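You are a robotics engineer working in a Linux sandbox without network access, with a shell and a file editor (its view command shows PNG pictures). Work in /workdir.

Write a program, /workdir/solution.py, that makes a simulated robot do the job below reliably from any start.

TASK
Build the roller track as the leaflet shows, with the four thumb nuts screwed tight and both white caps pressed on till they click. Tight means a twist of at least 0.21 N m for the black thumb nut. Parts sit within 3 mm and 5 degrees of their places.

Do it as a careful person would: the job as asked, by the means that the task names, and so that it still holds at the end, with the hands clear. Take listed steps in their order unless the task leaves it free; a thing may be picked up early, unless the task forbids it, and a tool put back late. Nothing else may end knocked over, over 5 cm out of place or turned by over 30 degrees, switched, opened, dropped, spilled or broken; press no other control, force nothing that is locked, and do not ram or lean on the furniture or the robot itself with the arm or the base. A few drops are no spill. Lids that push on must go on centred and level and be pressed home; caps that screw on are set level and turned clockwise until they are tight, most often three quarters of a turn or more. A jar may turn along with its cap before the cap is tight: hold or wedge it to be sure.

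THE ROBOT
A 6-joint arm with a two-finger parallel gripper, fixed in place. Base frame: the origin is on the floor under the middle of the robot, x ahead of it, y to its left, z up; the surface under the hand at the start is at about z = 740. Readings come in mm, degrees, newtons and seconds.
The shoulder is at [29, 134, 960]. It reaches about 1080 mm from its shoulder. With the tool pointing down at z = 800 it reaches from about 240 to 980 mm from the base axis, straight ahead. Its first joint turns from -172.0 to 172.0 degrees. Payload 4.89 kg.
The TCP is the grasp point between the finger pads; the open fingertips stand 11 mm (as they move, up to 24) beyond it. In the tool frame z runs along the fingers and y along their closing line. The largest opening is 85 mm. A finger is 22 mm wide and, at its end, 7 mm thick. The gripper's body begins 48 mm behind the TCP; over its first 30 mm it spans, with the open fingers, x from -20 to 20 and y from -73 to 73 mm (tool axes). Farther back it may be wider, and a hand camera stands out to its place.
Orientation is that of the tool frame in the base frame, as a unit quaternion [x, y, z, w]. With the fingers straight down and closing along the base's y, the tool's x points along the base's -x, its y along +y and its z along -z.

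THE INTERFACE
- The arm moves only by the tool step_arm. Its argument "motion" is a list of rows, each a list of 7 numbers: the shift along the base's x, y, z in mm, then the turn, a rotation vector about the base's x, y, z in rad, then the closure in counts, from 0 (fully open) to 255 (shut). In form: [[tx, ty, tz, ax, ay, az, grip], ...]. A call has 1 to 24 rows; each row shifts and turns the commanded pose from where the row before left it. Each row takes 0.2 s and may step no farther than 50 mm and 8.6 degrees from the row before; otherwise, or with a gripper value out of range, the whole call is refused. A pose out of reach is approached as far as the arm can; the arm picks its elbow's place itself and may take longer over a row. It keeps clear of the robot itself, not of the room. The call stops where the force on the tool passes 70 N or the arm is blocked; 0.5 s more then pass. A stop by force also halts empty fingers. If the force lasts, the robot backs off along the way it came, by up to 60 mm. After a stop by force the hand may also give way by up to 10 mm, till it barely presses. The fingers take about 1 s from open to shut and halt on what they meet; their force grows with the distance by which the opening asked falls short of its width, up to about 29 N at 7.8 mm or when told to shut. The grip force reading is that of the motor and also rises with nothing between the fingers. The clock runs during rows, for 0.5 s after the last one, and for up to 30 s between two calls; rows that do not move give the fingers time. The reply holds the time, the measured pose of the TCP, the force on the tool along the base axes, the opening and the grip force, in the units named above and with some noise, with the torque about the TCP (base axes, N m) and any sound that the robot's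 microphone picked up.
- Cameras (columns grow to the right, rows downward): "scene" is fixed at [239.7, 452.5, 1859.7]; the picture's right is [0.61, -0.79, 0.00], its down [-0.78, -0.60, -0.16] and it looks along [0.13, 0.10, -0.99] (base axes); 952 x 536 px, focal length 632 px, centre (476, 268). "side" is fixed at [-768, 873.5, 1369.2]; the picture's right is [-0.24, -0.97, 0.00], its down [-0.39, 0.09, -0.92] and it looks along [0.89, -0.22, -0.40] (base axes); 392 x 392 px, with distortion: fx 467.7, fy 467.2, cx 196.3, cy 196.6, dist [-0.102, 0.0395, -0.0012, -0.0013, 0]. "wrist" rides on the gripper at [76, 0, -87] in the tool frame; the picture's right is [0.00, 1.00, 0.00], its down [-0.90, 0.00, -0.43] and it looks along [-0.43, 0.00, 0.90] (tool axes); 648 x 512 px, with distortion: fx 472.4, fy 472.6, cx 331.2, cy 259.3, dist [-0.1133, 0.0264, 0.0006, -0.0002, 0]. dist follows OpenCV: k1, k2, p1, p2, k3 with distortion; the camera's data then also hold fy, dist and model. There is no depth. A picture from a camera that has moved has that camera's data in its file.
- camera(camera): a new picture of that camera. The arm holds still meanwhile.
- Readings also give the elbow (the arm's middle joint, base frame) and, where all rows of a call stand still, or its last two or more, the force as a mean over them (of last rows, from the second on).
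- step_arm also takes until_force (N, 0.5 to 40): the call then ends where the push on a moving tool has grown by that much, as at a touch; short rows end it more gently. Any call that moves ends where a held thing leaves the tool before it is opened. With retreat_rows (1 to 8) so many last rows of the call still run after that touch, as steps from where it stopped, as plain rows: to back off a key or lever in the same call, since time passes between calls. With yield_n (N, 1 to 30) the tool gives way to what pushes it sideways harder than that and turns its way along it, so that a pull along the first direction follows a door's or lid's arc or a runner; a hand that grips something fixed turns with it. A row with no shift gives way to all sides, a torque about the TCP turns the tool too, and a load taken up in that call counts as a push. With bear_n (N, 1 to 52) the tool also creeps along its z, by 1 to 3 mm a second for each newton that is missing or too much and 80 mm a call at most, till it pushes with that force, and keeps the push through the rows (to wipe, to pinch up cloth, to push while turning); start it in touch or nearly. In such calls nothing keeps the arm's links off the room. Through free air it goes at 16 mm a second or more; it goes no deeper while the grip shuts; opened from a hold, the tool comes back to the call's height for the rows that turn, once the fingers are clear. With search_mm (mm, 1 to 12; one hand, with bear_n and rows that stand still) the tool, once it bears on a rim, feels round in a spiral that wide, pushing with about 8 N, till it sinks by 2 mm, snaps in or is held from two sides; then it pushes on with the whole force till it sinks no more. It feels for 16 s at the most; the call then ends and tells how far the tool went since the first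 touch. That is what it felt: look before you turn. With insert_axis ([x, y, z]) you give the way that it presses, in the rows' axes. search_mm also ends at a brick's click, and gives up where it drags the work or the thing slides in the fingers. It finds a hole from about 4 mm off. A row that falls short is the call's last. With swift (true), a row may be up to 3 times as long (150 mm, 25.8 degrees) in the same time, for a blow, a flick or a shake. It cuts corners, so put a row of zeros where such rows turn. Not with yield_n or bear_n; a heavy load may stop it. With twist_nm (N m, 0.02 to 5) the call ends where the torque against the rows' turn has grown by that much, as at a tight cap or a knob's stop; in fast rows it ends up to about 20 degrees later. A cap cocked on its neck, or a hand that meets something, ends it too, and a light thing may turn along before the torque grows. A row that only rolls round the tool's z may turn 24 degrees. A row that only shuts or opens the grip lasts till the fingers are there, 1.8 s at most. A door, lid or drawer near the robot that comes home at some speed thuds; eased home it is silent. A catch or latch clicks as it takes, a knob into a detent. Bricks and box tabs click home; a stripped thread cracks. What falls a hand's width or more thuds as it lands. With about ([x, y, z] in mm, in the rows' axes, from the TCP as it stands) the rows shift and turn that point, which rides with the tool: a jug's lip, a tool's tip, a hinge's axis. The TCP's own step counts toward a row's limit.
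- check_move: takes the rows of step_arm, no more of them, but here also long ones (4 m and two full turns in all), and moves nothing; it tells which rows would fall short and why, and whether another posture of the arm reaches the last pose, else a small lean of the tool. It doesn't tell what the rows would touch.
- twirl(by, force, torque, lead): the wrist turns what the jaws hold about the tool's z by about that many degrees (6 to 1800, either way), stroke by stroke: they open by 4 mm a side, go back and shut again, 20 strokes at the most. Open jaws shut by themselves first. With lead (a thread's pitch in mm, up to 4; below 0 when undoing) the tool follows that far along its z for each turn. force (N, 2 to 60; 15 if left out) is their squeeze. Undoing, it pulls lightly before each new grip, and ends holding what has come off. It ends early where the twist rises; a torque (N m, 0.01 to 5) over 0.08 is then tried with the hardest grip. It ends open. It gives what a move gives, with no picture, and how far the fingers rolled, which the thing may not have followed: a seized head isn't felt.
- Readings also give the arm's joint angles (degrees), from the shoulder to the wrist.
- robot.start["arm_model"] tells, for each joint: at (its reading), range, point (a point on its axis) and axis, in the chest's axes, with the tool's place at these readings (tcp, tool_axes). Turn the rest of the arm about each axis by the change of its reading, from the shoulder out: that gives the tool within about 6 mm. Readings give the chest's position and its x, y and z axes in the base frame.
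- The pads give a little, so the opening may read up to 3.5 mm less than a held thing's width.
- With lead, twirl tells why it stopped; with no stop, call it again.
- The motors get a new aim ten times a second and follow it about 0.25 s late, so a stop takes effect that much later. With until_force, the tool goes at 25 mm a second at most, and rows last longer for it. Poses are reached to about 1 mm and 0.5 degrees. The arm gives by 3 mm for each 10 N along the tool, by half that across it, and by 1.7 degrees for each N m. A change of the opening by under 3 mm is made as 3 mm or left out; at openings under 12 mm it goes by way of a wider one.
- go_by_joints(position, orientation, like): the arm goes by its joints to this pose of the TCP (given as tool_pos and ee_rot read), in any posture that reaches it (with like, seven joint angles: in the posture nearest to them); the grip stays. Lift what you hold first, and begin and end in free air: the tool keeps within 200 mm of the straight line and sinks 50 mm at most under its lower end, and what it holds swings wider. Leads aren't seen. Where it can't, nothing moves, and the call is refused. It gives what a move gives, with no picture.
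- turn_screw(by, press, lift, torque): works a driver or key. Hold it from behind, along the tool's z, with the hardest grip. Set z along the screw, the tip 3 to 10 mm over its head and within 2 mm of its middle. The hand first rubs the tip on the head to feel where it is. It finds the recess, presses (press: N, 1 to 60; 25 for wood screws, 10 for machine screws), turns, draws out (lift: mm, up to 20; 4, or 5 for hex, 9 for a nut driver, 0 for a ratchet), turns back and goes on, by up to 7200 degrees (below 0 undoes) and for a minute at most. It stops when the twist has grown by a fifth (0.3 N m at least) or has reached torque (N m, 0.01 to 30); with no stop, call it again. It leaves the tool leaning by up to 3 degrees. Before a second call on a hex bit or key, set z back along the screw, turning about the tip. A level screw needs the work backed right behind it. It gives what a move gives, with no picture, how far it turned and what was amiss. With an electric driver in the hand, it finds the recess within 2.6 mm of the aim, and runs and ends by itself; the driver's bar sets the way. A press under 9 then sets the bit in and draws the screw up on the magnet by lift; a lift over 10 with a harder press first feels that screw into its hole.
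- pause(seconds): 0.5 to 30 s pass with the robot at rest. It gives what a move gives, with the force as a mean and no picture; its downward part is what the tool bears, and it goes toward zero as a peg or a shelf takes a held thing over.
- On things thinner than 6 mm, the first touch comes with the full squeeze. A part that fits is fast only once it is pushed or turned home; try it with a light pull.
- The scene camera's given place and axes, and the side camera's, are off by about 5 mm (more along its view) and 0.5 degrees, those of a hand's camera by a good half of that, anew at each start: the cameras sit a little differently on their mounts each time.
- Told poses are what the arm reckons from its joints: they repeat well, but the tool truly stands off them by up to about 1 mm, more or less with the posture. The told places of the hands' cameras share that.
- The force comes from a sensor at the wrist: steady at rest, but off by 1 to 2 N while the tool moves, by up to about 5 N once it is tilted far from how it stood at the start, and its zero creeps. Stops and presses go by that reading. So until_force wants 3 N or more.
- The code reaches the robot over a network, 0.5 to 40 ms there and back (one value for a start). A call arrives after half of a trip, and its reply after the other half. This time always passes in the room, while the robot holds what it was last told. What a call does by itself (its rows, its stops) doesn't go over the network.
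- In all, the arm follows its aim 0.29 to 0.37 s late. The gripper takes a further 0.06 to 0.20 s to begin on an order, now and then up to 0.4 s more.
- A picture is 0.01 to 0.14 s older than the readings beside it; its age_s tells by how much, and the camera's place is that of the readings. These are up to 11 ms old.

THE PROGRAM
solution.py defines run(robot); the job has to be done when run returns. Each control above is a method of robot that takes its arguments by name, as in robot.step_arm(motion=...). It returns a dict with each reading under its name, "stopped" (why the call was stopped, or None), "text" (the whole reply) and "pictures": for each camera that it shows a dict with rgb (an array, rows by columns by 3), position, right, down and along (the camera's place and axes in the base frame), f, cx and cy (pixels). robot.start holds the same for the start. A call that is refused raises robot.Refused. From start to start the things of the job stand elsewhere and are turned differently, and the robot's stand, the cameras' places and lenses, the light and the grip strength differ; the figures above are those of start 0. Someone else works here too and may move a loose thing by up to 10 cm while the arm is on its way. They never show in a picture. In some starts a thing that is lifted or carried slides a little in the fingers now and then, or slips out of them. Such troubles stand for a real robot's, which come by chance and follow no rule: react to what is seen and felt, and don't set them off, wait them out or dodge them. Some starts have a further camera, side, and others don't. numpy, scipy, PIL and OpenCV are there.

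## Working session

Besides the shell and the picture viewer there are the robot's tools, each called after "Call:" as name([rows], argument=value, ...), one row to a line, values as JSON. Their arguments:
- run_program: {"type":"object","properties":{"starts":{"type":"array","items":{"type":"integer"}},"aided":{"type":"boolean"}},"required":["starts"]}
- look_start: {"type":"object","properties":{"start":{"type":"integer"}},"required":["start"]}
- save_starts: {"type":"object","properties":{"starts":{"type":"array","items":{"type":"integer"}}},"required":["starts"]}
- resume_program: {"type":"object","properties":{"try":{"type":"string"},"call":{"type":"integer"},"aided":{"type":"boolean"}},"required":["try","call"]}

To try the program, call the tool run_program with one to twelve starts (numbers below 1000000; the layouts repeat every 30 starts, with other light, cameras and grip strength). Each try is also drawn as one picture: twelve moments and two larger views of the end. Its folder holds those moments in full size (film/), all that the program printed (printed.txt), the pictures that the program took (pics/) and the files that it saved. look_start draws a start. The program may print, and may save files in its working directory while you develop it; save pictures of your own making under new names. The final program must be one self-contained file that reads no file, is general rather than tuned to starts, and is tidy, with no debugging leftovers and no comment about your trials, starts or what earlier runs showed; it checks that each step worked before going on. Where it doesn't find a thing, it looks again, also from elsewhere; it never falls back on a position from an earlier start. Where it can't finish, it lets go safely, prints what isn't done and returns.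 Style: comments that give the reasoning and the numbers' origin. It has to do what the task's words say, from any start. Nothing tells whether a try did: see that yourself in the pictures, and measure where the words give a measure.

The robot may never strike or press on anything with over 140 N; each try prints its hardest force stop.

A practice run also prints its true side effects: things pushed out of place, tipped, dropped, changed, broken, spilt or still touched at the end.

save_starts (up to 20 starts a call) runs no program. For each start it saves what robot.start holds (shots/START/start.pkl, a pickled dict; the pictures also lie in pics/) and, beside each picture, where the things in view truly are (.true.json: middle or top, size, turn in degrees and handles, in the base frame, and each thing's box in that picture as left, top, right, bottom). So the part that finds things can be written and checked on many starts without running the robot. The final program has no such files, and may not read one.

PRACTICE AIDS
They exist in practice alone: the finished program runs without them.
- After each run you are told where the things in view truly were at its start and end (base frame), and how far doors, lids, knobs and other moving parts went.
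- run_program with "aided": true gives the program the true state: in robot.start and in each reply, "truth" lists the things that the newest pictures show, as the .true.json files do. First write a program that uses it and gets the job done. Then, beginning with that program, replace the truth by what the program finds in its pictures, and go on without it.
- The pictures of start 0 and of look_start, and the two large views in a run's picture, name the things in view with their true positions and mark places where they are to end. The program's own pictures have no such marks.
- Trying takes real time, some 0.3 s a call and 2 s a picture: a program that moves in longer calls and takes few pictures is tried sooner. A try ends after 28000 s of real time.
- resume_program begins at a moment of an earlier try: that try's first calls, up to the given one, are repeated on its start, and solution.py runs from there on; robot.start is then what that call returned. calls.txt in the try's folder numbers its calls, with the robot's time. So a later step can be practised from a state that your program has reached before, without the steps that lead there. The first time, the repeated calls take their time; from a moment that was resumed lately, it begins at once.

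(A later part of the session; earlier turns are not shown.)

```bash
cd /workdir && grep -n -i -E "stopped" runs/055_start1007/log.txt | cut -c1-240; sed -n '694,2000p' runs/055_start1007/log.txt | grep -v -E "^\s+(\?|rail|guide|end stop|roller|thumb|cap|TRUE|fit)" | cut -c1-170 | tail -90; cat runs/055_start1007/printed.txt | tail -20; ls runs/055_start1007
```

```text
82:   #44 t218/95 2  at [-243.6  -55.8   33.1] F [ 0.9 -0.6  4.1] T [-0.01  0.04 -0.02] op 0.0/33 stopped in row 2: the held thing left the tool; the commanded pose is now the measured one
177:   #92 t348/198 2  at [-244.7  -55.6   33.8] F [ 1.  -0.2  3.7] T [ 0.01  0.11 -0.03] op 0.0/32 stopped in row 2: the held thing left the tool; the commanded pose is now the measured one
254:   #130 t434/264 3 {'until_force': 6} at [-258.3  -56.2   32.9] F [-0.2 -0.1  0.9] T [ 0.02 -0.02 -0.01] op 33.8/0 stopped in row 3: FORCE
350:   #179 t557/362 2  at [-245.1  -55.2   33.6] F [ 1.4 -0.7  3.1] T [0.03 0.06 0.  ] op 0.0/33 stopped in row 2: the held thing left the tool; the commanded pose is now the measured one
427:   #217 t644/439 4 {'until_force': 6} at [-260.1 -100.6   32.9] F [ 0.4 -0.2  0.6] T [ 0.05  0.02 -0.01] op 34.6/0 stopped in row 4: FORCE
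505:   #256 t724/495 3 {'until_force': 6} at [-259.3  -56.4   33.2] F [ 0.4 -0.1  0.6] T [0.03 0.06 0.02] op 34.6/0 stopped in row 3: FORCE
601:   #305 t836/576 2  at [-246.7  -55.8   32.9] F [ 1.  -1.1  3. ] T [-0.01  0.03 -0.04] op 0.0/34 stopped in row 1: the held thing left the tool; the commanded pose is now the measured one
696:   #353 t952/675 2  at [-248.5  -54.4   33.4] F [ 0.9 -1.   2.8] T [ 0.06  0.04 -0.02] op 0.0/34 stops so far: 1, the hardest at 70 N | stopped in row 1: the force on the tool passed its limit at 70 N (the readings are from after the st
800:   #409 t1078/779 22 {'until_force': 4} at [ 0.3 85.7 29.8] F [ 0.1 -0.3  0.3] T [ 0.06  0.08 -0.01] op 17.9/42 stops so far: 1, the hardest at 70 N | stopped in row 22: FORCE
856:   #443 t1152/824 2 {'until_force': 3.5} at [-257.9  -59.4   21.6] F [ 0.6 -0.1 -0.2] T [0.03 0.21 0.02] op 23.9/42 stops so far: 1, the hardest at 70 N | stopped in row 2: FORCE
896:   #469 t1210/857 2 {'until_force': 3.5} at [-258.1  -57.9   21.9] F [ 0.2 -0.5  1.2] T [ 0.18  0.13 -0.04] op 23.9/42 stops so far: 1, the hardest at 70 N | stopped in row 2: FORCE
936:   #497 t1274/901 23 {'until_force': 4} at [ 44.5 -84.8  30.2] F [ 0.1 -0.1  0.2] T [0.06 0.11 0.01] op 17.9/42 stops so far: 1, the hardest at 70 N | stopped in row 23: FORCE
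   #433 t1132/812 2  at [-242.1  -58.7   64.9] F [ 0.1 -0.2  0. ] T [ 0.06  0.06 -0.02] op 39.9/0 stops so far: 1, the hardest at 70 N
   #434 t1134/813 7 {'until_force': 6} at [-242.4  -59.2   40.9] F [ 0.4 -0.3  0. ] T [0.07 0.11 0.  ] op 39.9/0 stops so far: 1, the hardest at 70 N
   #435 t1136/813 4 {'until_force': 6} at [-242.4  -59.5   28.3] F [0.5 0.1 0.1] T [-0.01  0.11 -0.03] op 39.9/0 stops so far: 1, the hardest at 70 N
   #436 t1137/814 3 {'until_force': 6} at [-242.4  -59.3   20.1] F [-0.1 -0.2  0.1] T [0.04 0.01 0.  ] op 39.9/0 stops so far: 1, the hardest at 70 N
   #437 t1139/815 2  at [-242.4  -59.4   20.3] F [ 0.  -0.2  0.6] T [ 0.17  0.01 -0.04] op 23.9/41 stops so far: 1, the hardest at 70 N
   #438 t1143/818 5 {'until_force': 8} at [-242.1  -59.1  106.9] F [ 0.2  0.1 -2.6] T [ 0.04  0.06 -0.02] op 23.9/42 stops so far: 1, the hardest at 70 N
> bring  70
   #439 t1145/819 8  at [-257.5  -58.8   90.8] F [ 0.1 -0.4  0. ] T [0.05 0.15 0.01] op 23.9/42 stops so far: 1, the hardest at 70 N
   #441 t1149/822 15 {'until_force': 3.5} at [-257.3  -58.5   34. ] F [ 0.1  0.1 -0.1] T [ 0.    0.16 -0.02] op 23.9/42 stops so far: 1, the hardest at 70 N
   #442 t1150/822 3 {'until_force': 3.5} at [-257.8  -59.2   24.8] F [ 0.2 -0.4  0.1] T [0.05 0.19 0.01] op 23.9/41 stops so far: 1, the hardest at 70 N
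   #443 t1152/824 2 {'until_force': 3.5} at [-257.9  -59.4   21.6] F [ 0.6 -0.1 -0.2] T [0.03 0.21 0.02] op 23.9/42 stops so far: 1, the hardest at 70 N | stopped in row 
   #444 t1153/825 2  at [-257.8  -59.    21.5] F [ 0.2 -0.   1. ] T [0.04 0.13 0.01] op 26.2/0 stops so far: 1, the hardest at 70 N
   #445 t1157/826 16 {'until_force': 10} at [-286.1  -58.8   38.5] F [ 0.4 -0.4  0.8] T [0.08 0.14 0.01] op 26.2/0 stops so far: 1, the hardest at 70 N
> let_go rail 8
   #446 t1158/826 2  at [-286.1  -58.8   38.5] F [ 0.6 -0.2  0.7] T [ 0.05  0.19 -0.01] op 32.3/0 stops so far: 1, the hardest at 70 N
   #447 t1160/827 3 {'until_force': 8} at [-298.4  -58.5   59.7] F [ 0.6 -0.3  0.7] T [0.07 0.16 0.  ] op 32.3/0 stops so far: 1, the hardest at 70 N
> inspect rail
   #448 t1162/827 3  at [-298.2  -58.8  105.4] F [0.2 0.1 0.5] T [ 0.02  0.12 -0.05] op 32.3/0 stops so far: 1, the hardest at 70 N
   #449 t1164/828 2  at [-298.2  -58.8  105.3] F [ 0.2 -0.1  0.6] T [ 0.02  0.12 -0.05] op 85.1/0 stops so far: 1, the hardest at 70 N
   #450 t1168/829 20  at [-178.4 -107.3  146. ] F [-0.4  0.2 -0.6] T [-0.06 -0.03 -0.02] op 85.1/0 stops so far: 1, the hardest at 70 N
   #452 t1170/830 7  at [-236.   -12.7  159.2] F [ 0.6 -0.6  1.2] T [0.06 0.08 0.  ] op 85.1/0 stops so far: 1, the hardest at 70 N
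   #454 t1176/832 24  at [-318.5  -97.9  134.8] F [-0.1 -0.1  0. ] T [0.03 0.03 0.  ] op 85.1/0 stops so far: 1, the hardest at 70 N
   #455 t1177/833 1  at [-318.4  -98.   135.1] F [0.1 0.  0.1] T [0.02 0.06 0.  ] op 85.1/0 stops so far: 1, the hardest at 70 N
< inspect [15.0s] True [-239.7   -55.25   -4.39] [69.07 68.99 69.35]
> restage rail
> draw_aside rail
> topple rail
> plan rail  70 -inf
< plan [0.2s] tool [-239.84  -58.66   20.51] tilt 10 roll 15 pitch 10 grasp [-3.42  0.   24.9 ] margin 16
> take rail   16
> seize rail   16
   #457 t1189/845 13  at [-240.6  -58.5   65. ] F [ 0.3 -0.1  0.3] T [0.04 0.07 0.  ] op 85.1/0 stops so far: 1, the hardest at 70 N
   #459 t1191/846 2  at [-240.7  -58.4   65.1] F [ 0.2 -0.1  0.2] T [ 0.06  0.04 -0.01] op 40.3/0 stops so far: 1, the hardest at 70 N
   #460 t1193/847 7 {'until_force': 6} at [-240.   -58.4   40.9] F [-0.1 -0.3  0.1] T [0.06 0.01 0.  ] op 40.3/0 stops so far: 1, the hardest at 70 N
   #461 t1194/848 4 {'until_force': 6} at [-240.   -58.5   28.7] F [ 0.1 -0.1 -0.2] T [ 0.03  0.04 -0.01] op 40.3/0 stops so far: 1, the hardest at 70 N
   #462 t1196/848 3 {'until_force': 6} at [-240.2  -58.5   20.2] F [ 0.2 -0.1  0. ] T [0.04 0.08 0.02] op 40.3/0 stops so far: 1, the hardest at 70 N
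   #463 t1197/849 2  at [-240.2  -58.4   20.2] F [ 0.1 -0.1  0.4] T [-0.57  0.09  0.07] op 23.9/42 stops so far: 1, the hardest at 70 N
   #464 t1201/852 5 {'until_force': 8} at [-240.   -59.   107.5] F [-0.1 -0.3 -1.9] T [ 0.06  0.01 -0.05] op 23.9/42 stops so far: 1, the hardest at 70 N
> bring  70
   #465 t1204/853 8  at [-257.1  -58.8   91.3] F [ 0.4 -0.   0.1] T [ 0.02  0.18 -0.01] op 23.9/42 stops so far: 1, the hardest at 70 N
   #467 t1207/856 15 {'until_force': 3.5} at [-256.9  -58.6   32.2] F [ 0.1  0.1 -0.2] T [ 0.    0.14 -0.03] op 23.9/42 stops so far: 1, the hardest at 70 N
   #468 t1209/856 3 {'until_force': 3.5} at [-257.8  -58.2   23.9] F [ 0.4 -0.  -0.2] T [ 0.01  0.18 -0.01] op 23.9/41 stops so far: 1, the hardest at 70 N
   #469 t1210/857 2 {'until_force': 3.5} at [-258.1  -57.9   21.9] F [ 0.2 -0.5  1.2] T [ 0.18  0.13 -0.04] op 23.9/42 stops so far: 1, the hardest at 70 N | stopped in r
   #470 t1211/859 2  at [-257.2  -58.2   22.4] F [ 0.6 -0.3  1.8] T [ 0.04  0.12 -0.01] op 26.2/1 stops so far: 1, the hardest at 70 N
   #471 t1215/862 16 {'until_force': 10} at [-285.3  -58.5   38.1] F [0.4 0.2 0.6] T [ 0.    0.13 -0.03] op 26.2/0 stops so far: 1, the hardest at 70 N
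> let_go rail 8
   #472 t1216/862 2  at [-285.5  -58.5   38.8] F [0.3 0.1 0.5] T [ 0.03  0.07 -0.05] op 32.3/0 stops so far: 1, the hardest at 70 N
   #473 t1218/863 3 {'until_force': 8} at [-298.2  -58.2   60.1] F [ 0.4 -0.2  0.6] T [ 0.05  0.13 -0.01] op 32.3/0 stops so far: 1, the hardest at 70 N
> inspect rail
   #474 t1219/863 2  at [-298.   -57.7  105.3] F [-0.  -0.3  0.5] T [ 0.06  0.08 -0.02] op 32.3/0 stops so far: 1, the hardest at 70 N
   #475 t1221/864 2  at [-298.1  -58.3  105.3] F [ 0.3 -0.2  0.7] T [0.08 0.11 0.04] op 85.1/0 stops so far: 1, the hardest at 70 N
   #476 t1226/865 20  at [-177.9 -106.5  146. ] F [-0.4  0.2 -0.8] T [ 0.01 -0.04 -0.05] op 85.1/0 stops so far: 1, the hardest at 70 N
   #478 t1228/866 7  at [-236.   -11.9  160.8] F [ 0.5 -0.6  1. ] T [ 0.05  0.04 -0.01] op 85.1/0 stops so far: 1, the hardest at 70 N
   #480 t1233/868 24  at [-318.5  -97.5  136.3] F [ 0.4  0.1 -0.1] T [ 0.01  0.11 -0.03] op 85.1/0 stops so far: 1, the hardest at 70 N
   #481 t1234/869 1  at [-318.4  -97.5  136.2] F [ 0.3  0.1 -0.2] T [ 0.01  0.1  -0.02] op 85.1/0 stops so far: 1, the hardest at 70 N
< inspect [15.4s] True [-259.9   -55.28   -1.61] [-0.05 -0.03 89.87]
> plan rail  15 3 
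< plan [0.2s] tool [-259.82  -10.28   15.81] tilt 0 roll 15 pitch 0 grasp [45.    0.   17.43] margin 16
> take rail   16
> seize rail   16
   #483 t1246/882 13  at [-259.3  -10.6   61.3] F [-0.  -0.1 -0.2] T [0.02 0.05 0.01] op 85.1/0 stops so far: 1, the hardest at 70 N
   #485 t1248/883 2  at [-259.3  -10.6   61.3] F [ 0. -0. -0.] T [-0.01  0.04  0.  ] op 33.4/0 stops so far: 1, the hardest at 70 N
   #486 t1251/884 7 {'until_force': 6} at [-260.4   -9.9   36. ] F [ 0.2 -0.2 -0.1] T [0.05 0.06 0.01] op 33.4/0 stops so far: 1, the hardest at 70 N
   #487 t1252/884 4 {'until_force': 6} at [-260.1   -9.9   23.9] F [0.1 0.1 0. ] T [ 0.01  0.02 -0.01] op 33.4/0 stops so far: 1, the hardest at 70 N
   #488 t1253/885 3 {'until_force': 6} at [-260.2   -9.8   16.2] F [ 0.   0.1 -0.1] T [-0.01  0.04 -0.01] op 33.4/0 stops so far: 1, the hardest at 70 N
   #489 t1255/886 2  at [-260.2   -9.9   16.3] F [0.2 0.  0.2] T [ 0.09  0.04 -0.01] op 17.9/42 stops so far: 1, the hardest at 70 N
   #490 t1259/889 5 {'until_force': 8} at [-260.4  -10.2  103. ] F [-0.  -0.3 -2.7] T [ 0.11  0.04 -0.04] op 17.9/42 stops so far: 1, the hardest at 70 N
> bring  15
   #491 t1265/892 23  at [ 45.6 -83.8  95. ] F [-0.1 -0.1 -1.5] T [ 0.02 -0.04 -0.02] op 17.9/42 stops so far: 1, the hardest at 70 N
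   #493 t1266/894 4  at [ 44.6 -84.7  93.2] F [ 0.1 -0.  -1.6] T [0. 0. 0.] op 17.9/42 stops so far: 1, the hardest at 70 N
   #495 t1268/895 2 {'until_force': 5} at [ 44.9 -84.5  86.6] F [-0.  -0.3 -1.5] T [ 0.07 -0.01 -0.01] op 17.9/42 stops so far: 1, the hardest at 70 N
   #496 t1269/896 2 {'until_force': 5} at [ 44.8 -84.7  82. ] F [-0.1  0.1 -1.6] T [-0.02 -0.02 -0.02] op 17.9/42 stops so far: 1, the hardest at 70 N
   #497 t1274/901 23 {'until_force': 4} at [ 44.5 -84.8  30.2] F [ 0.1 -0.1  0.2] T [0.06 0.11 0.01] op 17.9/42 stops so far: 1, the hardest at 70 N | stopped in row 23: 
> let_go rail 10
   #498 t1275/902 2  at [ 44.5 -84.8  30.2] F [-0.1 -0.2  0. ] T [ 0.03  0.03 -0.01] op 28.5/0 stops so far: 1, the hardest at 70 N
   #499 t1277/903 3 {'until_force': 8} at [ 44.5 -84.8  54.9] F [ 0.1 -0.2 -1.1] T [ 0.02  0.05 -0.04] op 28.5/0 stops so far: 1, the hardest at 70 N
> settle rail 
> occupant rail 
   #500 t1278/903 2  at [ 44.6 -85.2  96. ] F [ 0.1 -0.1 -0.9] T [ 0.01  0.07 -0.03] op 28.5/0 stops so far: 1, the hardest at 70 N
   #501 t1280/903 2  at [ 44.6 -85.2  96. ] F [ 0.  -0.2 -0.8] T [ 0.01  0.01 -0.03] op 85.1/0 stops so far: 1, the hardest at 70 N
   #502 t1284/905 16  at [ -48.5 -152.1  157. ] F [ 0.2 -0.2 -0.6] T [ 0.02  0.08 -0.05] op 85.1/0 stops so far: 1, the hardest at 70 N
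   #504 t1286/906 7  at [ 52.8 -90.1 172.1] F [-0.7 -0.1  0.1] T [-0.07 -0.13  0.03] op 85.1/0 stops so far: 1, the hardest at 70 N
   #506 t1292/908 24  at [ 43.3 -12.3 149.2] F [ 0.4 -0.1 -1. ] T [-0.02  0.09 -0.04] op 85.1/0 stops so far: 1, the hardest at 70 N
   #507 t1293/909 2  at [ 43.5 -12.5 149.4] F [ 0.1 -0.1 -0.6] T [ 0.02  0.05 -0.03] op 85.1/0 stops so far: 1, the hardest at 70 N
< occupant [9.2s] [ -0.27 -84.81  12.47] [ 0.13 -0.03 -0.26]
> follow_plate
   #509 t1300/914 24  at [  -0.8 -105.2  190.7] F [ 0.4  0.4 -0.4] T [-0.04  0.11 -0.02] op 85.1/0 stops so far: 1, the hardest at 70 N
   #510 t1301/914 2  at [  -0.7 -105.1  190.9] F [ 0.1  0.2 -0.5] T [-0.01  0.08 -0.02] op 85.1/0 stops so far: 1, the hardest at 70 N
< follow_plate [3.1s] [0. 0. 0.] [0. 0. 0.]
=== checkpoint 1 after call 511
[(array([-257.1,  -56.1,   -1.8]), -135.0, 0), (array([-275.5,  -54.6,   -1.8]), 45.0, 0)]
far rail: the part has slipped out of the fingers
far rail: the part has slipped out of the fingers
far rail: the fingers did not get round the rail
far rail: the part has slipped out of the fingers
far rail: the fingers did not get round the rail
far rail: the fingers did not get round the rail
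far rail: the part has slipped out of the fingers
far rail: the fingers did not get round the rail
all done
calls.txt
cp_0.pk
cp_1.pk
film
film.png
fits
log.txt
pics
printed.txt
solution.py
```

```bash
cd /workdir && cat src/p7_job.py
```

```text
# ---------------------------------------------------------------------------------------------
# The leaflet's steps
# ---------------------------------------------------------------------------------------------

def seat(x, y, z, yaw=0):
    """A part's place in the plate's frame."""
    return Pose((x, y, z), rotation(Z * yaw))


def misses(kind, pose, place, inset=0):
    """How far a part's two ends, or points so far in from them, are off; in the frame of its place."""
    ends = np.outer((1, -1), X * (kind.half[0] - inset) * (kind.axis is not Z))
    return (place.inv() @ pose)(ends) - ends


class Job(Handling):
    """Each kind of part has a way to be put on, which gives the part, and a way to be finished and checked."""

    LEAD = 1.25                         # M8
    RUN_DOWN = 2180                     # degrees: a nut set on its stud has 7.6 mm to go
    TIGHT = 0.21
    INSET = 35                          # from a block's end, where the fingertips are clear of the post

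    def press(self, point, force, drag=None):
        """Presses down on a point with the shut fingertips, and gives how far above it they ended. With
        a drag, they first draw the thing along by that much and then feel round, which loosens a wedged one."""
        arm, tool = self.arm, self.fingertip(point, 0 if drag is None else 10)     # a finger is 22 wide
        arm.grip(0)
        self.travel(self.aloft(tool))
        if arm.feel(tool.shifted(-4 * Z), 4):
            if drag is not None:
                arm.bear(force / 2, drag=drag)
            arm.bear(force, search=None if drag is None else 2)
        left = arm.at.p[2] - tool.p[2]
        arm.send([np.r_[10 * Z, 0, 0, 0]] * 3 + [np.zeros(6)] * 2)      # pressing, the aim lies up to 20 under the tool
        arm.aim = arm.at
        return left

    def occupant(self, kind, place):
        """The pose of a part of this kind that is seen in its place or on its way into it, or None."""
        views = self.close_views(kind, place)
        heights = (0, 15, 30, 45) if kind.axis is None else (0, 7)
        agreement, pose = measure(kind, [place.shifted(height * Z) for height in heights], views)
        agreement, pose = likeliest(kind, [pose, fit(kind, place, views, FREE, NARROW)], views)
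        pose = squared(kind, pose)
        off = misses(kind, pose, place)
        beside = np.abs(off[:, :2]).max(1)
        near = beside.min() < 10 if kind.axis is None else beside.max() < 3     # a block may hang on one post
        return pose if agreement > 0.5 and near and tilt(pose) < 20 and -4 < off[:, 2].min() < 50 else None

    # Rails, guide bars and the end stop go down over two posts; rollers into two notches.

    def sink(self, tool, short, force):
        """Brings the held part down to a pose. Only where it sticks more than `short` above that does
        the hand feel round; at the bottom that would just drag the plate."""
        for attempt in range(5):
            if attempt < 2:
                self.arm.feel(tool.shifted(-3 * Z), 4, 2.5)
            else:
                self.arm.bear(force, search=4)
            if self.arm.at.p[2] - tool.p[2] < short:
                break

    def put_block(self, kind, place):
        drop = (PIN_TOP if kind is STOP else STUD_TOP) - (self.plate.inv()(place.p)[2] - kind.half[2])
        # Where the upright hand can't reach, the part is leaned towards the robot. Its holes, 1.4
        # wider than the posts, then take only the posts' ends, and it slides the rest of the way.
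        entry = place.shifted(drop * Z)
        goals = [(3 * lean, entry.turned(rotation(self.plate.R[:, 0] * lean), entry(-kind.half[2] * Z)) @ Pose(R=spin))
                 for lean in ([0] if kind is STOP else [0, *range(3, 16)]) for spin in kind.alike]
        part = self.fetch(kind, goals, 15)
        goal, tool = self.bring(goals, 15)
        self.ease(tool, 5, Z, (8, 3))
        if tilt(goal) > 1:
            self.peck(tool)
        else:
            self.sink(tool.shifted(-drop * Z), 5, 10)
        if tool.p[2] - self.arm.at.p[2] < 4.5:
            raise Trouble(f"the {kind.name} did not find the posts")
        self.let_go(kind, 10)
        return part

    def peck(self, tool):
        """Tries for the posts with light touches, 1.5 apart as that is how far the holes' chamfers
        reach. A firm push would wedge a leaning part."""
        for offset in sorted(box((0, 1.5, -1.5), (0, 1.5, -1.5, 3, -3), [0]), key=np.linalg.norm):
            over = tool.shifted(self.plate.R @ offset)
            self.arm.move(over.shifted(4 * Z))
            self.arm.feel(over.shifted(-10 * Z), 3.5, 1.5)
            if tool.p[2] - self.arm.at.p[2] > 4.5:
                return
            self.arm.move(over.shifted(4 * Z))

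    def put_roller(self, _, place):
        goals = [(0, place @ Pose(R=spin)) for spin in END_FOR_END]
        part = self.fetch(ROLLER, goals, 35)
        _, tool = self.bring(goals, 35)
        self.ease(tool, 4, Z, (28, 20))
        self.sink(tool, 3, 6)
        if self.arm.at.p[2] - tool.p[2] > 7:        # the notches are 12 deep
            raise Trouble("the roller did not sink into its notches")
        self.let_go(ROLLER)
        return part

    def settle(self, part, place):
        """Sees that a part is down in its place. A block that has stuck is pressed on its higher end.
        One that doesn't yield, or whose end has dropped beside its post, is taken off again."""
        kind, where = part.kind, self.plate.inv() @ place
        for attempt in range(5):
            pose = self.occupant(kind, place)
            part.pose = pose or place
            if pose is None:
                self.lost = part
                break
            height = misses(kind, pose, place, self.INSET)[:, 2].max()
            if np.abs(misses(kind, pose, place)[:, :2]).max() < 3 and height < (4 if kind is ROLLER else 2):
                return
            if kind.axis is not None:
                break
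            self.follow_plate()         # it may be the plate that is off
            place = self.plate @ where
            off = misses(kind, pose, place, self.INSET)
            if attempt == 4 or np.abs(off[:, :2]).max() > 10:
                self.restage(part)
                break
            high = off[:, 2].argmax()
            spot, drag = place([(1, -1)[high] * (kind.half[0] - self.INSET), 0, kind.half[2]]), -off[high] * [1, 1, 0]
            self.press(spot - place.R @ drag, 12, place.R @ drag)
        raise Trouble(f"the {kind.name} is not down in its place")

    # Thumb nuts

    def stroke(self, place):
        """A grasp of a nut, and the yaws through which it can turn it clockwise. The hand stands
        upright where it reaches; else it leans, and swings round the stud like a spanner."""
        options, nut = [], next((part for part in self.parts if part.is_same(Part(NUT, place))), None)
        for pitch in (0, 15, 25, 32):
            for _, grasp in sorted(grasps(NUT, [(Z, 3)], [pitch]), key=lambda way: way[0])[:2]:
                runs = [[]]
                for yaw in range(360, -360, -8):
                    tool = place @ Pose(R=rotation(Z * yaw)) @ grasp
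                    if self.hand_cost(tool, 30) is not None and self.clearance(tool, NUT.width + 9, nut) > 1.5:
                        runs[-1].append(yaw)
                    else:
                        runs.append([])
                options.append((grasp, max(runs, key=len)))
            grasp, yaws = max(options, key=lambda option: len(option[1]))
            if len(yaws) > 12:
                break
        if len(yaws) < 5:
            raise Trouble("the hand can't turn a nut on this stud")
        return grasp, yaws

    def put_nut(self, _, place):
        grasp, yaws = self.stroke(place)
        goals = [(0, place @ Pose(R=rotation(Z * yaws[0])))]
        part = self.fetch(NUT, goals, 30, [(0, grasp)])
        _, tool = self.bring(goals, 30)
        if not self.ease(tool, 5, Z, (20, 12)) and not self.arm.feel(tool, 5, 1.5):
            raise Trouble("the nut did not meet its stud")
        self.release(NUT, 9)            # the stud has centred the nut, so its pose now shows the stud's true axis
        return part

    def screw(self, part, place):
        arm = self.arm
        grasp, yaws = self.stroke(place)
        axis, top = part.pose.p[:2], place.p[2] + self.LEAD * self.RUN_DOWN / 360

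        def at(yaw, more=0):
            z = max(place.p[2], top - self.LEAD * (part.turned + more) / 360)
            return Pose([*axis, z], place.R @ rotation(Z * yaw)) @ grasp

        def go_back(yaw):
            arm.grip(NUT.width + 9)
            arm.move(*[at(back) for back in yaws[::-1] if back > yaw or back == yaws[0]])

        if np.linalg.norm(arm.at.p - at(yaws[0]).p) > 10:       # back after trouble: its height tells how far it is on
            part.turned = max(part.turned, 360 * (top - part.pose.p[2]) / self.LEAD)
            self.travel(at(yaws[0]).shifted(30 * Z))
            arm.grip(NUT.width + 9)
            if self.ease(at(yaws[0]), 5, Z, (15, 5, 0)):
                raise Trouble("the fingers did not get round the nut on its stud")
        yaw, tries = yaws[0], 0
        while part.turned < self.RUN_DOWN + 720:
            go_back(yaw)
            arm.grip(0)
            if not self.holding(NUT):
                part.mounted = False
                self.let_go(NUT, 9)
                raise Trouble("the nut is not on its stud")
            near = part.turned + yaws[0] - yaws[-1] > self.RUN_DOWN - 200
            arm.send(arm.rows([at(yaw, yaws[0] - yaw) for yaw in yaws[1:]], 10), twist_nm=0.15 if near else 0.3)
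            stiff = bool(arm.stopped)
            yaw = min(range(yaws[-1], yaws[0] + 1), key=lambda yaw: np.linalg.norm(at(yaw).R - arm.at.R))
            part.turned += yaws[0] - yaw
            if not part.mounted and (part.turned > 500 or stiff):
                # A light pull. The outstretched arm is soft, so the nut counts as loose only if it comes up.
                height = arm.at.p[2]
                if not arm.feel(arm.aim.shifted(6 * Z), 4, 1) and arm.at.p[2] - height > 2.5:
                    arm.feel(arm.aim.shifted(-8 * Z), 4, 1)
                    self.let_go(NUT, 9)
                    raise Trouble("the nut has not caught its thread")
                part.mounted = True
            if stiff or part.turned > self.RUN_DOWN + 100:
                go_back(yaw)
                twist, yaw = self.tighten(at, yaws)
                tries += twist > 0.1
                if twist > self.TIGHT + (0.04 if tries < 8 else 0.01):      # the sensor's noise is 0.02
                    self.let_go(NUT, 9)
                    if part.turned < self.RUN_DOWN - 400:       # it may be stuck above the guide bar
                        self.settle(part, place)
                    return
                part.turned += yaws[0] - yaw
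        self.let_go(NUT, 9)
        raise Trouble("the nut does not get tight")

    def tighten(self, at, yaws):
        """Turns on in small steps till the twist is well over what is asked, or the pads have slid
        over a corner of the nut, which is all that they can give. No stop by torque is used, as the
        hand springs back after one. Gives the greatest twist and the yaw reached, with the jaws open."""
        arm, axis = self.arm, (at(0).p + at(180).p) / 2

        def moment():
            return (arm.torque + cross((arm.at.p - axis) / 1000, arm.force))[2]

        zero = moment()
        arm.grip(0)
        steps, twists = np.arange(yaws[0] - 3, max(yaws[0] - 45, yaws[-1]), -3), []
        for yaw in steps:
            arm.send(arm.rows([at(yaw)], 10) + [np.zeros(6)] * 2)
            twists.append(moment())
            if twists[-1] - zero > 0.33:
                break
        arm.grip(NUT.width + 9)
        # The sensor's zero changes with the hand's turn, so it is taken before and after.
        return max(twists - np.linspace(zero, moment(), len(twists) + 1)[1:]), yaw

    # Caps

    def put_cap(self, _, place):
        arm = self.arm
        goals = [(0, place @ Pose(R=spin)) for spin in CAP.alike]
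        part = self.fetch(CAP, goals, 30)
        _, tool = self.bring(goals, 30)
        self.ease(tool, 5, Z, (20, 12))
        arm.sounds.clear()
        arm.bear(10, search=3)
        if arm.at.p[2] - tool.p[2] > 7.5:
            raise Trouble("the cap did not find its pin")
        self.let_go(CAP)
        return part

    def click(self, _, place):
        """The pads slide at some 13 N and a push fit may want 24, so the fingertips press the cap home.
        It must have been heard to click, and its top must be felt at the right height."""
        for force in (30, 40):
            if abs(self.press(place(CAP.half[2] * Z), force)) < 2 and self.arm.sounds:
                return
        raise Trouble("the cap has not clicked home")

    # The whole

    def steps(self):
        """(name, kind, seat) in the leaflet's order. The rails' notches open towards each other."""
        sides = ((1, "far"), (-1, "near"))
        return ([(f"{name} rail", RAIL, seat(0, side * STUD_Y, 12, 90 + 90 * side)) for side, name in sides]
                + [(f"roller {i + 1}", ROLLER, seat(x, 0, 16, 90)) for i, x in enumerate(NOTCHES)]
                + [(f"{name} guide bar", BAR, seat(0, side * STUD_Y, 32)) for side, name in sides]
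                + [(f"thumb nut {i + 1}", NUT, seat(x * STUD_X, y * STUD_Y, 48))
                   for i, (x, y) in enumerate(((-1, -1), (1, -1), (1, 1), (-1, 1)))]
                + [("end stop", STOP, seat(STUD_X, 0, 23, 90))]
                + [(f"{name} cap", CAP, seat(STUD_X, side * PIN_Y, 54.5)) for side, name in sides])

    def mount_part(self, name, kind, where):
        """One step, tried till it has worked. A part that has slipped may have fallen into its
        place, so after trouble that is looked at first."""
        put = {ROLLER: self.put_roller, NUT: self.put_nut, CAP: self.put_cap}.get(kind, self.put_block)
        finish = {NUT: self.screw, CAP: self.click}.get(kind, self.settle)
        part, troubled = None, False
        for _ in range(12):
            try:
                if troubled:
                    self.recover()
                if troubled and not (part and part.mounted):
                    pose = self.occupant(kind, self.plate @ where)
                    part = pose and Part(kind, pose)
                    if part:
                        self.parts, self.lost = [other for other in self.parts if other.mounted] + [part], None
                part = part or put(kind, self.plate @ where)
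                finish(part, self.plate @ where)
                part.pose, part.mounted = self.plate @ where, True
                self.follow_plate()
                return
            except TROUBLES as trouble:
                print(f"{name}: {trouble}")
                troubled = True
        raise Trouble(f"the {name} could not be fitted")


def run(robot):
    job = Job(robot)
    steps = job.steps()
    try:
        job.survey(job.find_plate())
        while steps:
            job.mount_part(*steps[0])
            steps.pop(0)
        print("The roller track is built.")
    except TROUBLES as trouble:
        print(f"Stopped, as {trouble}. Not done: {', '.join(name for name, _, _ in steps)}.")
        if job.plate is not None:
            with contextlib.suppress(*TROUBLES):
                job.recover()
```

```bash
cd /workdir && cat src/p4_arm.py; cat dev/stuck_x.py; cat dev/harness.py
```

```text
# ---------------------------------------------------------------------------------------------
# The arm
# ---------------------------------------------------------------------------------------------

class Trouble(Exception):
    """A step did not go as it should."""


TROUBLES = (Trouble, ValueError, cv2.error)     # a fit to a picture that shows nothing can fail in the numbers


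class Arm:
    """Moves, and what the arm can reach.

    The arm misses its commanded pose by up to 2 mm: steadily within one place, but with 0.3 mm of
    scatter from move to move. So `aim`, the pose that the commands lead to, is carried along from
    row to row, and mended by the mean of the misses since the last long move."""

    # From arm_model: the wrist's middle lies 242 behind the TCP and 134 beside the plane of the
    # arm, a link of 100 joins it to the forearm, and upper arm and forearm span 817 when straight.
    HAND, SIDE, LINK = 242, 134, 100
    STRETCH = (185, 810)
    ROLL = 160                          # the last joint turns 175 either way

    def __init__(self, robot):
        self.robot = robot
        self.hub = np.add(robot.start["chest position"], robot.start["arm_model"]["point"][0])
        self.closure, self.sounds = 0, []
        self.read(robot.start)
        self.aim, self.readings = self.at, 1

    def read(self, reply):
        self.at = Pose(reply["tool_pos"], Rotation.from_quat(reply["ee_rot"]).as_matrix())
        self.opening = reply["opening"]
        self.force, self.torque = np.array(reply["ft_force"]), np.array(reply["ft_torque"])
        self.stopped, self.short = reply["stopped"], "out of reach" in reply["text"]
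        if reply.get("heard"):
            self.sounds.append(reply["heard"])

    def wrist(self, p, z):
        """The wrist link's direction, the forearm's end and the arm's stretch for a TCP at p along z."""
        w = p - self.HAND * z - self.hub
        heading = np.arctan2(w[1], w[0]) - np.arcsin(min(1, self.SIDE / np.hypot(w[0], w[1])))
        side = np.array([-np.sin(heading), np.cos(heading), 0])
        link = unit(cross(side, z))
        end = w + self.LINK * link - self.SIDE * side
        return link, self.hub + end, np.linalg.norm(end)

    def roll(self, pose):
        link = self.wrist(pose.p, pose.R[:, 2])[0]
        return np.degrees(np.arctan2(-link @ pose.R[:, 1], link @ pose.R[:, 0]))

    def with_roll(self, p, z, roll):
        return Pose(p, rotation(z * roll) @ axes(self.wrist(p, z)[0], z))

    def reaches(self, pose, slack=0):
        """slack: so many mm and degrees of the reserve in the limits may be used up."""
        _, end, stretch = self.wrist(pose.p, pose.R[:, 2])
        on_stand = end[2] < self.hub[2] - 95 and np.linalg.norm((end - self.hub)[:2]) < 195 - slack    # by check_move
        return (self.STRETCH[0] - slack < stretch < self.STRETCH[1] + slack
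                and abs(self.roll(pose)) < self.ROLL + slack and not on_stand)

    def balls(self, pose, opening):
        """Middles and radii of points and balls that cover the hand and the wrist's joints."""
        link, end, _ = self.wrist(pose.p, pose.R[:, 2])
        fingers = finger_points(round(opening))
        joint = pose.p - self.HAND * pose.R[:, 2] + self.LINK * link
        return (np.vstack([pose(fingers), pose(HAND_BALLS[:, :3]), joint, end]),
                np.concatenate([np.zeros(len(fingers)), HAND_BALLS[:, 3], [62, 62]]))

    def send(self, rows, **options):
        """Runs rows, 24 to a call, till they end or the arm stops."""
        for i in range(0, len(rows), 24):
            motion = [[*map(float, row), self.closure] for row in rows[i:i + 24]]
            try:
                self.read(self.robot.step_arm(motion=motion, **options))
            except self.robot.Refused as refusal:
                raise Trouble(f"a move was refused: {refusal}") from None
            if self.stopped or self.short:
                self.aim = self.at
                if "left the tool" in (self.stopped or ""):
                    raise Trouble("the part has slipped out of the fingers")
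                return
            for row in rows[i:i + 24]:
                self.aim = Pose(self.aim.p + row[:3], rotation(np.degrees(row[3:])) @ self.aim.R)

    def rows(self, poses, step, turn=8.5):
        rows, last = [], self.aim
        for pose in poses:
            shift, twist = pose.p - last.p, rotation_vector(pose.R @ last.R.T)
            n = int(max(np.linalg.norm(shift) / step, np.linalg.norm(twist) / turn)) + 1
            rows += [np.concatenate([shift, np.radians(twist)]) / n] * n
            last = pose
        return rows

    def mend(self):
        self.readings += 1
        self.aim = self.aim.shifted((self.at.p - self.aim.p) / self.readings)

    def move(self, *poses, step=45):
        """Through free air. The last row stands still, as the arm follows its aim 0.35 s late."""
        rows = self.rows(poses, step)
        self.send(rows + [np.zeros(6)])
        if np.linalg.norm(self.at.p - poses[-1].p) > 8:
            self.aim = self.at
            raise Trouble(f"the arm fell short: {self.stopped or 'out of reach'}")
        if np.linalg.norm(np.abs(rows).sum(0) * [1, 1, 1, 600, 600, 600]) > 70:
            self.aim, self.readings = self.at, 0
        self.mend()

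    def feel(self, pose, force, step=3):
        """Straight towards a pose till the push has grown by `force`. Tells whether it has."""
        start = self.aim
        self.send(self.rows([pose], step), until_force=force)
        if self.stopped:                # the commanded pose stays on the line, as far along as the tool got
            way = unit(pose.p - start.p)
            self.aim = pose.shifted(way * (way @ (self.at.p - pose.p)))
        else:
            self.mend()
        return bool(self.stopped)

    def bear(self, force, search=None, drag=None):
        """Presses straight down, feeling round in a spiral as wide as `search` or drawing along by `drag`.
        That can leave the commanded pose some mm off the tool, which only the next move shows."""
        rows = [np.zeros(6)] * 3 + ([] if drag is None else [np.r_[drag / 6, 0, 0, 0]] * 6)
        self.send(rows, bear_n=force, insert_axis=[0, 0, -1], **({"search_mm": search} if search else {}))
        self.aim, self.readings = self.at, 0

    def rest(self):
        """Stands still, which gives the force as a mean."""
        self.send([np.zeros(6)] * 2)

    def grip(self, opening):
        """The opening falls evenly from 85 at count 0; asking for 0 gives the firmest hold."""
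        closure = int(round(255 * (1 - opening / 85)))
        if closure != self.closure:
            self.closure = closure
            self.rest()

    def picture(self, mount):
        reply = self.robot.camera(camera="wrist")
        view = View(reply["pictures"]["wrist"], self.opening, mount)
        self.at = view.tool             # the picture's axes have one more digit than ee_rot
        self.aim = Pose(self.aim.p, self.at.R)
        return view
from harness import *
import replay
def adopt(robot,run,mounted):
    old=replay.rebuild(run,mounted)
    spy=Spy(robot); r=robot.step_arm(motion=[[0,0,0,0,0,0,0]])
    spy.start={**r,'chest position':np.zeros(3),'arm_model':{'point':[old.arm.hub]}}
    job=Job(spy); STATE['job']=job
    job.plate=job.table=Pose(old.plate.p,old.plate.R); job.mount=Pose(old.mount.p,old.mount.R)
    for name,kind,where in job.steps()[:mounted]:
        part=Part(kind,job.plate@where); part.mounted=True; job.parts.append(part)
    job.bias=job.glance()[1].inv()@job.plate
    return job
def finish(job,i):
    name,kind,where=job.steps()[i]; part=Part(kind,job.plate@where); job.parts.append(part)
    try: job.settle(part,job.plate@where); say('settled',ploc(part.pose))
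    except Trouble as e: say(e,ploc(part.pose))
    return part
def sabotage(job,aside,depth,end):
    def put(kind,place):
        if 'put_block' not in vars(job): return Job.put_block(job,kind,place)
        del job.put_block
        h=PIN_Y if kind is STOP else STUD_X
        bad=place.turned(rotation(Z*np.degrees(aside/2/h)),place([end*h,0,0]))
        drop=(PIN_TOP if kind is STOP else STUD_TOP)-(job.plate.inv()(place.p)[2]-kind.half[2])
        job.sink=lambda tool,short,force: (job.arm.feel(tool.shifted(max(drop-depth,0)*Z),6,2.5), job.arm.bear(8) if job.arm.stopped and aside<12 and aside>-12 else 0)
        try: return Job.put_block(job,kind,bad)
        finally: del job.sink
    job.put_block=put
def series(robot,cases):
    job=begin(robot); job.survey(job.find_plate())
    for i,case in cases:
        name,kind,where=job.steps()[i]; log('##### STEP',i,name,case); say('--',name,case); sabotage(job,*case)
        try: job.mount_part(name,kind,where); checkpoint(job,str(i))
        except Exception as e: log(traceback.format_exc()); print('FAILED',repr(e)); break
"""Development only: logs calls and fits, saves overlays and checkpoints."""
import sys; sys.path.insert(0,'/workdir/dev')
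import util
from util import *
import traceback, copy, inspect as _inspect
LOG=open('log.txt','w',buffering=1)
T0=time.time()
STATE={'n':0,'job':None,'t':0,'img':0}
def log(*a): print(*a,file=LOG)
def say(*a): print(*a); log('!!!',*a)
util.print=say
def loc(p):
    j=STATE['job']; return j.table.inv()(p) if j is not None and j.table is not None else np.array(p)
def ploc(pose):
    j=STATE['job']; q=j.table.inv()@pose; return f'{q.p} {rotation_vector(q.R)}'
def short(t): return t.replace("the force on the tool changed by as much as was asked; the commanded pose now lies on the row's line, as far along as the tool got",'FORCE')[:500]
class Spy:
    def __init__(s,robot): s._r=robot; s.start=robot.start; s.Refused=robot.Refused
    def __getattr__(s,name):
        f=getattr(s._r,name)
        def call(**kw):
            r=f(**kw); STATE['n']+=1
            if 'tool_pos' in r:
                STATE['t']=r.get('clock',0); STATE['last']=r
                o={k:v for k,v in kw.items() if k not in('motion','insert_axis')}
                j=STATE['job']; R=j.table.R if j is not None and j.table is not None else np.eye(3)
                extra=[l for l in r['text'].split('\n') if not l.startswith(('clock','tool_pos','ee_rot','ft_','opening','grip_force','joint angles','elbow','chest','joints allow','mean force'))]
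                log(f"   #{STATE['n']} t{r['clock']:.0f}/{time.time()-T0:.0f} {name if name!='step_arm' else len(kw['motion'])} {o or ''} at {loc(r['tool_pos']).round(1)} F {(np.array(r.get('mean force',r['ft_force']))@R).round(1)} T {(np.array(r['ft_torque'])@R)} op {r['opening']}/{r['grip_force']:.0f} {short(' | '.join(extra))}")
            elif name=='camera' and kw['camera']=='wrist':
                STATE['pic']=STATE['n']; STATE['truth']=r.get('truth')
            return r
        return call
def dump(tag,kind,pose,views):
    STATE['img']+=1; os.makedirs('fits',exist_ok=True)
    ims=[overlay(v,kind,pose,420,half=min(330,np.ptp(v.project(pose(kind.points)),axis=0).max()/2+25)) for v in views[:4]]
    save(f"fits/{STATE['n']:04d}_{tag}.jpg",ims,len(ims))
def true_line(kind,ref):
    if STATE.get('truth'):
        T=STATE['truth']; T=T['things'] if isinstance(T,dict) else T
        c=[t for t in T if kind.name in json.dumps(t)]
        if c:
            t=min(c,key=lambda t:np.linalg.norm(np.array(t['centre'])-ref.p))
            log('    TRUE-est (own axes)',ref.inv()(t['centre']).round(1),{k:v for k,v in t.items() if k not in('centre','box','name','size')})
_lk=util.likeliest
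def likeliest_(kind,poses,views):
    poses=list(poses); sc,pose=_lk(kind,poses,views); fr=sys._getframe(1); who=fr.f_code.co_name
    if who=='measure': who=sys._getframe(2).f_code.co_name
    d=''
    ref=fr.f_locals.get('guess') if who=='has_slid' else fr.f_locals.get('there') if who=='seize' else None
    if who=='glance': ref=STATE['job'].plate
    if ref is not None: e=ref.inv()@pose; d=f'd={e.p} {rotation_vector(e.R)}'
    log(f'  fit[{who}] {kind.name} {sc:.2f} {ploc(pose)} {d}'); dump(who,kind,pose,views)
    if kind is not BASE: true_line(kind,ref if who=='has_slid' else pose)
    return sc,pose
util.likeliest=likeliest_
def trace(cls,name,after=None):
    f=getattr(cls,name,None)
    if f is None: return
    def g(self,*a,**k):
        t0=time.time(); log(f'> {name}',*[getattr(x,'name',None) or (x.kind.name if isinstance(x,Part) else x if isinstance(x,(int,float,str)) else '') for x in a])
        try: r=f(self,*a,**k)
        except Trouble as e: log(f'! {name}: {e}'); raise
        if after: log(f'< {name} [{time.time()-t0:.1f}s]',after(self,r,*a))
        return r
    setattr(cls,name,g)
trace(Bench,'find_plate',lambda s,r:f'{s.plate.p@rotation(-45*Z)} {rotation_vector(s.plate.R)} mount {s.mount.p} {rotation_vector(s.mount.R)}')
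trace(Bench,'follow_plate',lambda s,r:ploc(s.plate))
trace(Bench,'inspect',lambda s,r,p:f'{r} {ploc(p.pose)}')
trace(Bench,'survey',lambda s,r,*a:'\n'+'\n'.join(f"     {'?' if p in s.doubtful else 'M' if p.mounted else ' '} {p.kind.name} {ploc(p.pose)}" for p in s.parts+s.doubtful))
trace(Handling,'plan',lambda s,r,*a: None if r is None else f'tool {loc((r[0]@r[1]).p)} tilt {tilt(r[0]@r[1],-Z):.0f} roll {s.arm.roll(r[0]@r[1]):.0f} pitch {tilt(r[1],-Z):.0f} grasp {r[1].p} margin {r[2]}')
for n in ('seize','draw_aside','nudge','take','bring','let_go','restage','topple','recover'): trace(Handling,n)
for n in ('settle','peck','screw','click'): trace(Job,n)
trace(Job,'occupant',lambda s,r,*a:r and ploc(r))
trace(Job,'press',lambda s,r,*a:r); trace(Job,'tighten',lambda s,r,*a:r); trace(Job,'stroke',lambda s,r,*a:(tilt(r[0],-Z),r[1][0],r[1][-1]))
def drive(job,first=0,last=99,only=None):
    try:
        for i,(name,kind,where) in enumerate(job.steps()):
            if (i in only if only else first<=i<=last):
                log('##### STEP',i,name); job.mount_part(name,kind,where); checkpoint(job,str(i))
        print('all done')
    except Exception as e:
        log(traceback.format_exc()); print('FAILED',repr(e))
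def checkpoint(job,name):
    P=lambda p:(p.p,p.R); ix=lambda k:KINDS.index(k)
    d=dict(n=STATE['n'],plate=P(job.plate),table=P(job.table),bias=P(job.bias),mount=P(job.mount),closure=job.arm.closure,aim=P(job.arm.aim),hub=job.arm.hub,stale=job.stale,
        parts=[(ix(p.kind),P(p.pose),p.mounted,p is job.held) for p in job.parts],doubtful=[(ix(p.kind),P(p.pose)) for p in job.doubtful],grasp=job.grasp and P(job.grasp),last={k:v for k,v in STATE['last'].items() if k!='pictures'})
    pickle.dump(d,open(f'cp_{name}.pk','wb')); log(f"=== checkpoint {name} after call {STATE['n']}")
def restore(robot,f,cls=None):
    d=pickle.load(open(f,'rb')); spy=Spy(robot); STATE['last']=d['last']
    spy.start={**d['last'],'chest position':np.zeros(3),'arm_model':{'point':[d['hub']]}}
    job=(cls or Job)(spy); STATE['job']=job; STATE['n']=d['n']
    job.plate,job.mount=Pose(*d['plate']),Pose(*d['mount']); job.arm.closure=d['closure']; job.arm.aim=Pose(*d['aim'])
    job.table=Pose(*d.get('table',d['plate'])); job.bias=Pose(*d['bias']) if 'bias' in d else Pose(); job.stale=d.get('stale',False)
    for k,p,m,h in d['parts']:
        part=Part(KINDS[k],Pose(*p)); part.mounted=m; job.parts.append(part)
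        if h: job.held=part
    job.doubtful=[Part(KINDS[k],Pose(*p)) for k,p in d['doubtful']]; job.grasp=d['grasp'] and Pose(*d['grasp'])
    return job
def begin(robot):
    job=Job(Spy(robot)); STATE['job']=job; return job
def snap(job,name,cam='scene'):
    cv2.imwrite(name+'.png',job.robot.camera(camera=cam)['pictures'][cam]['rgb'][...,::-1])
```

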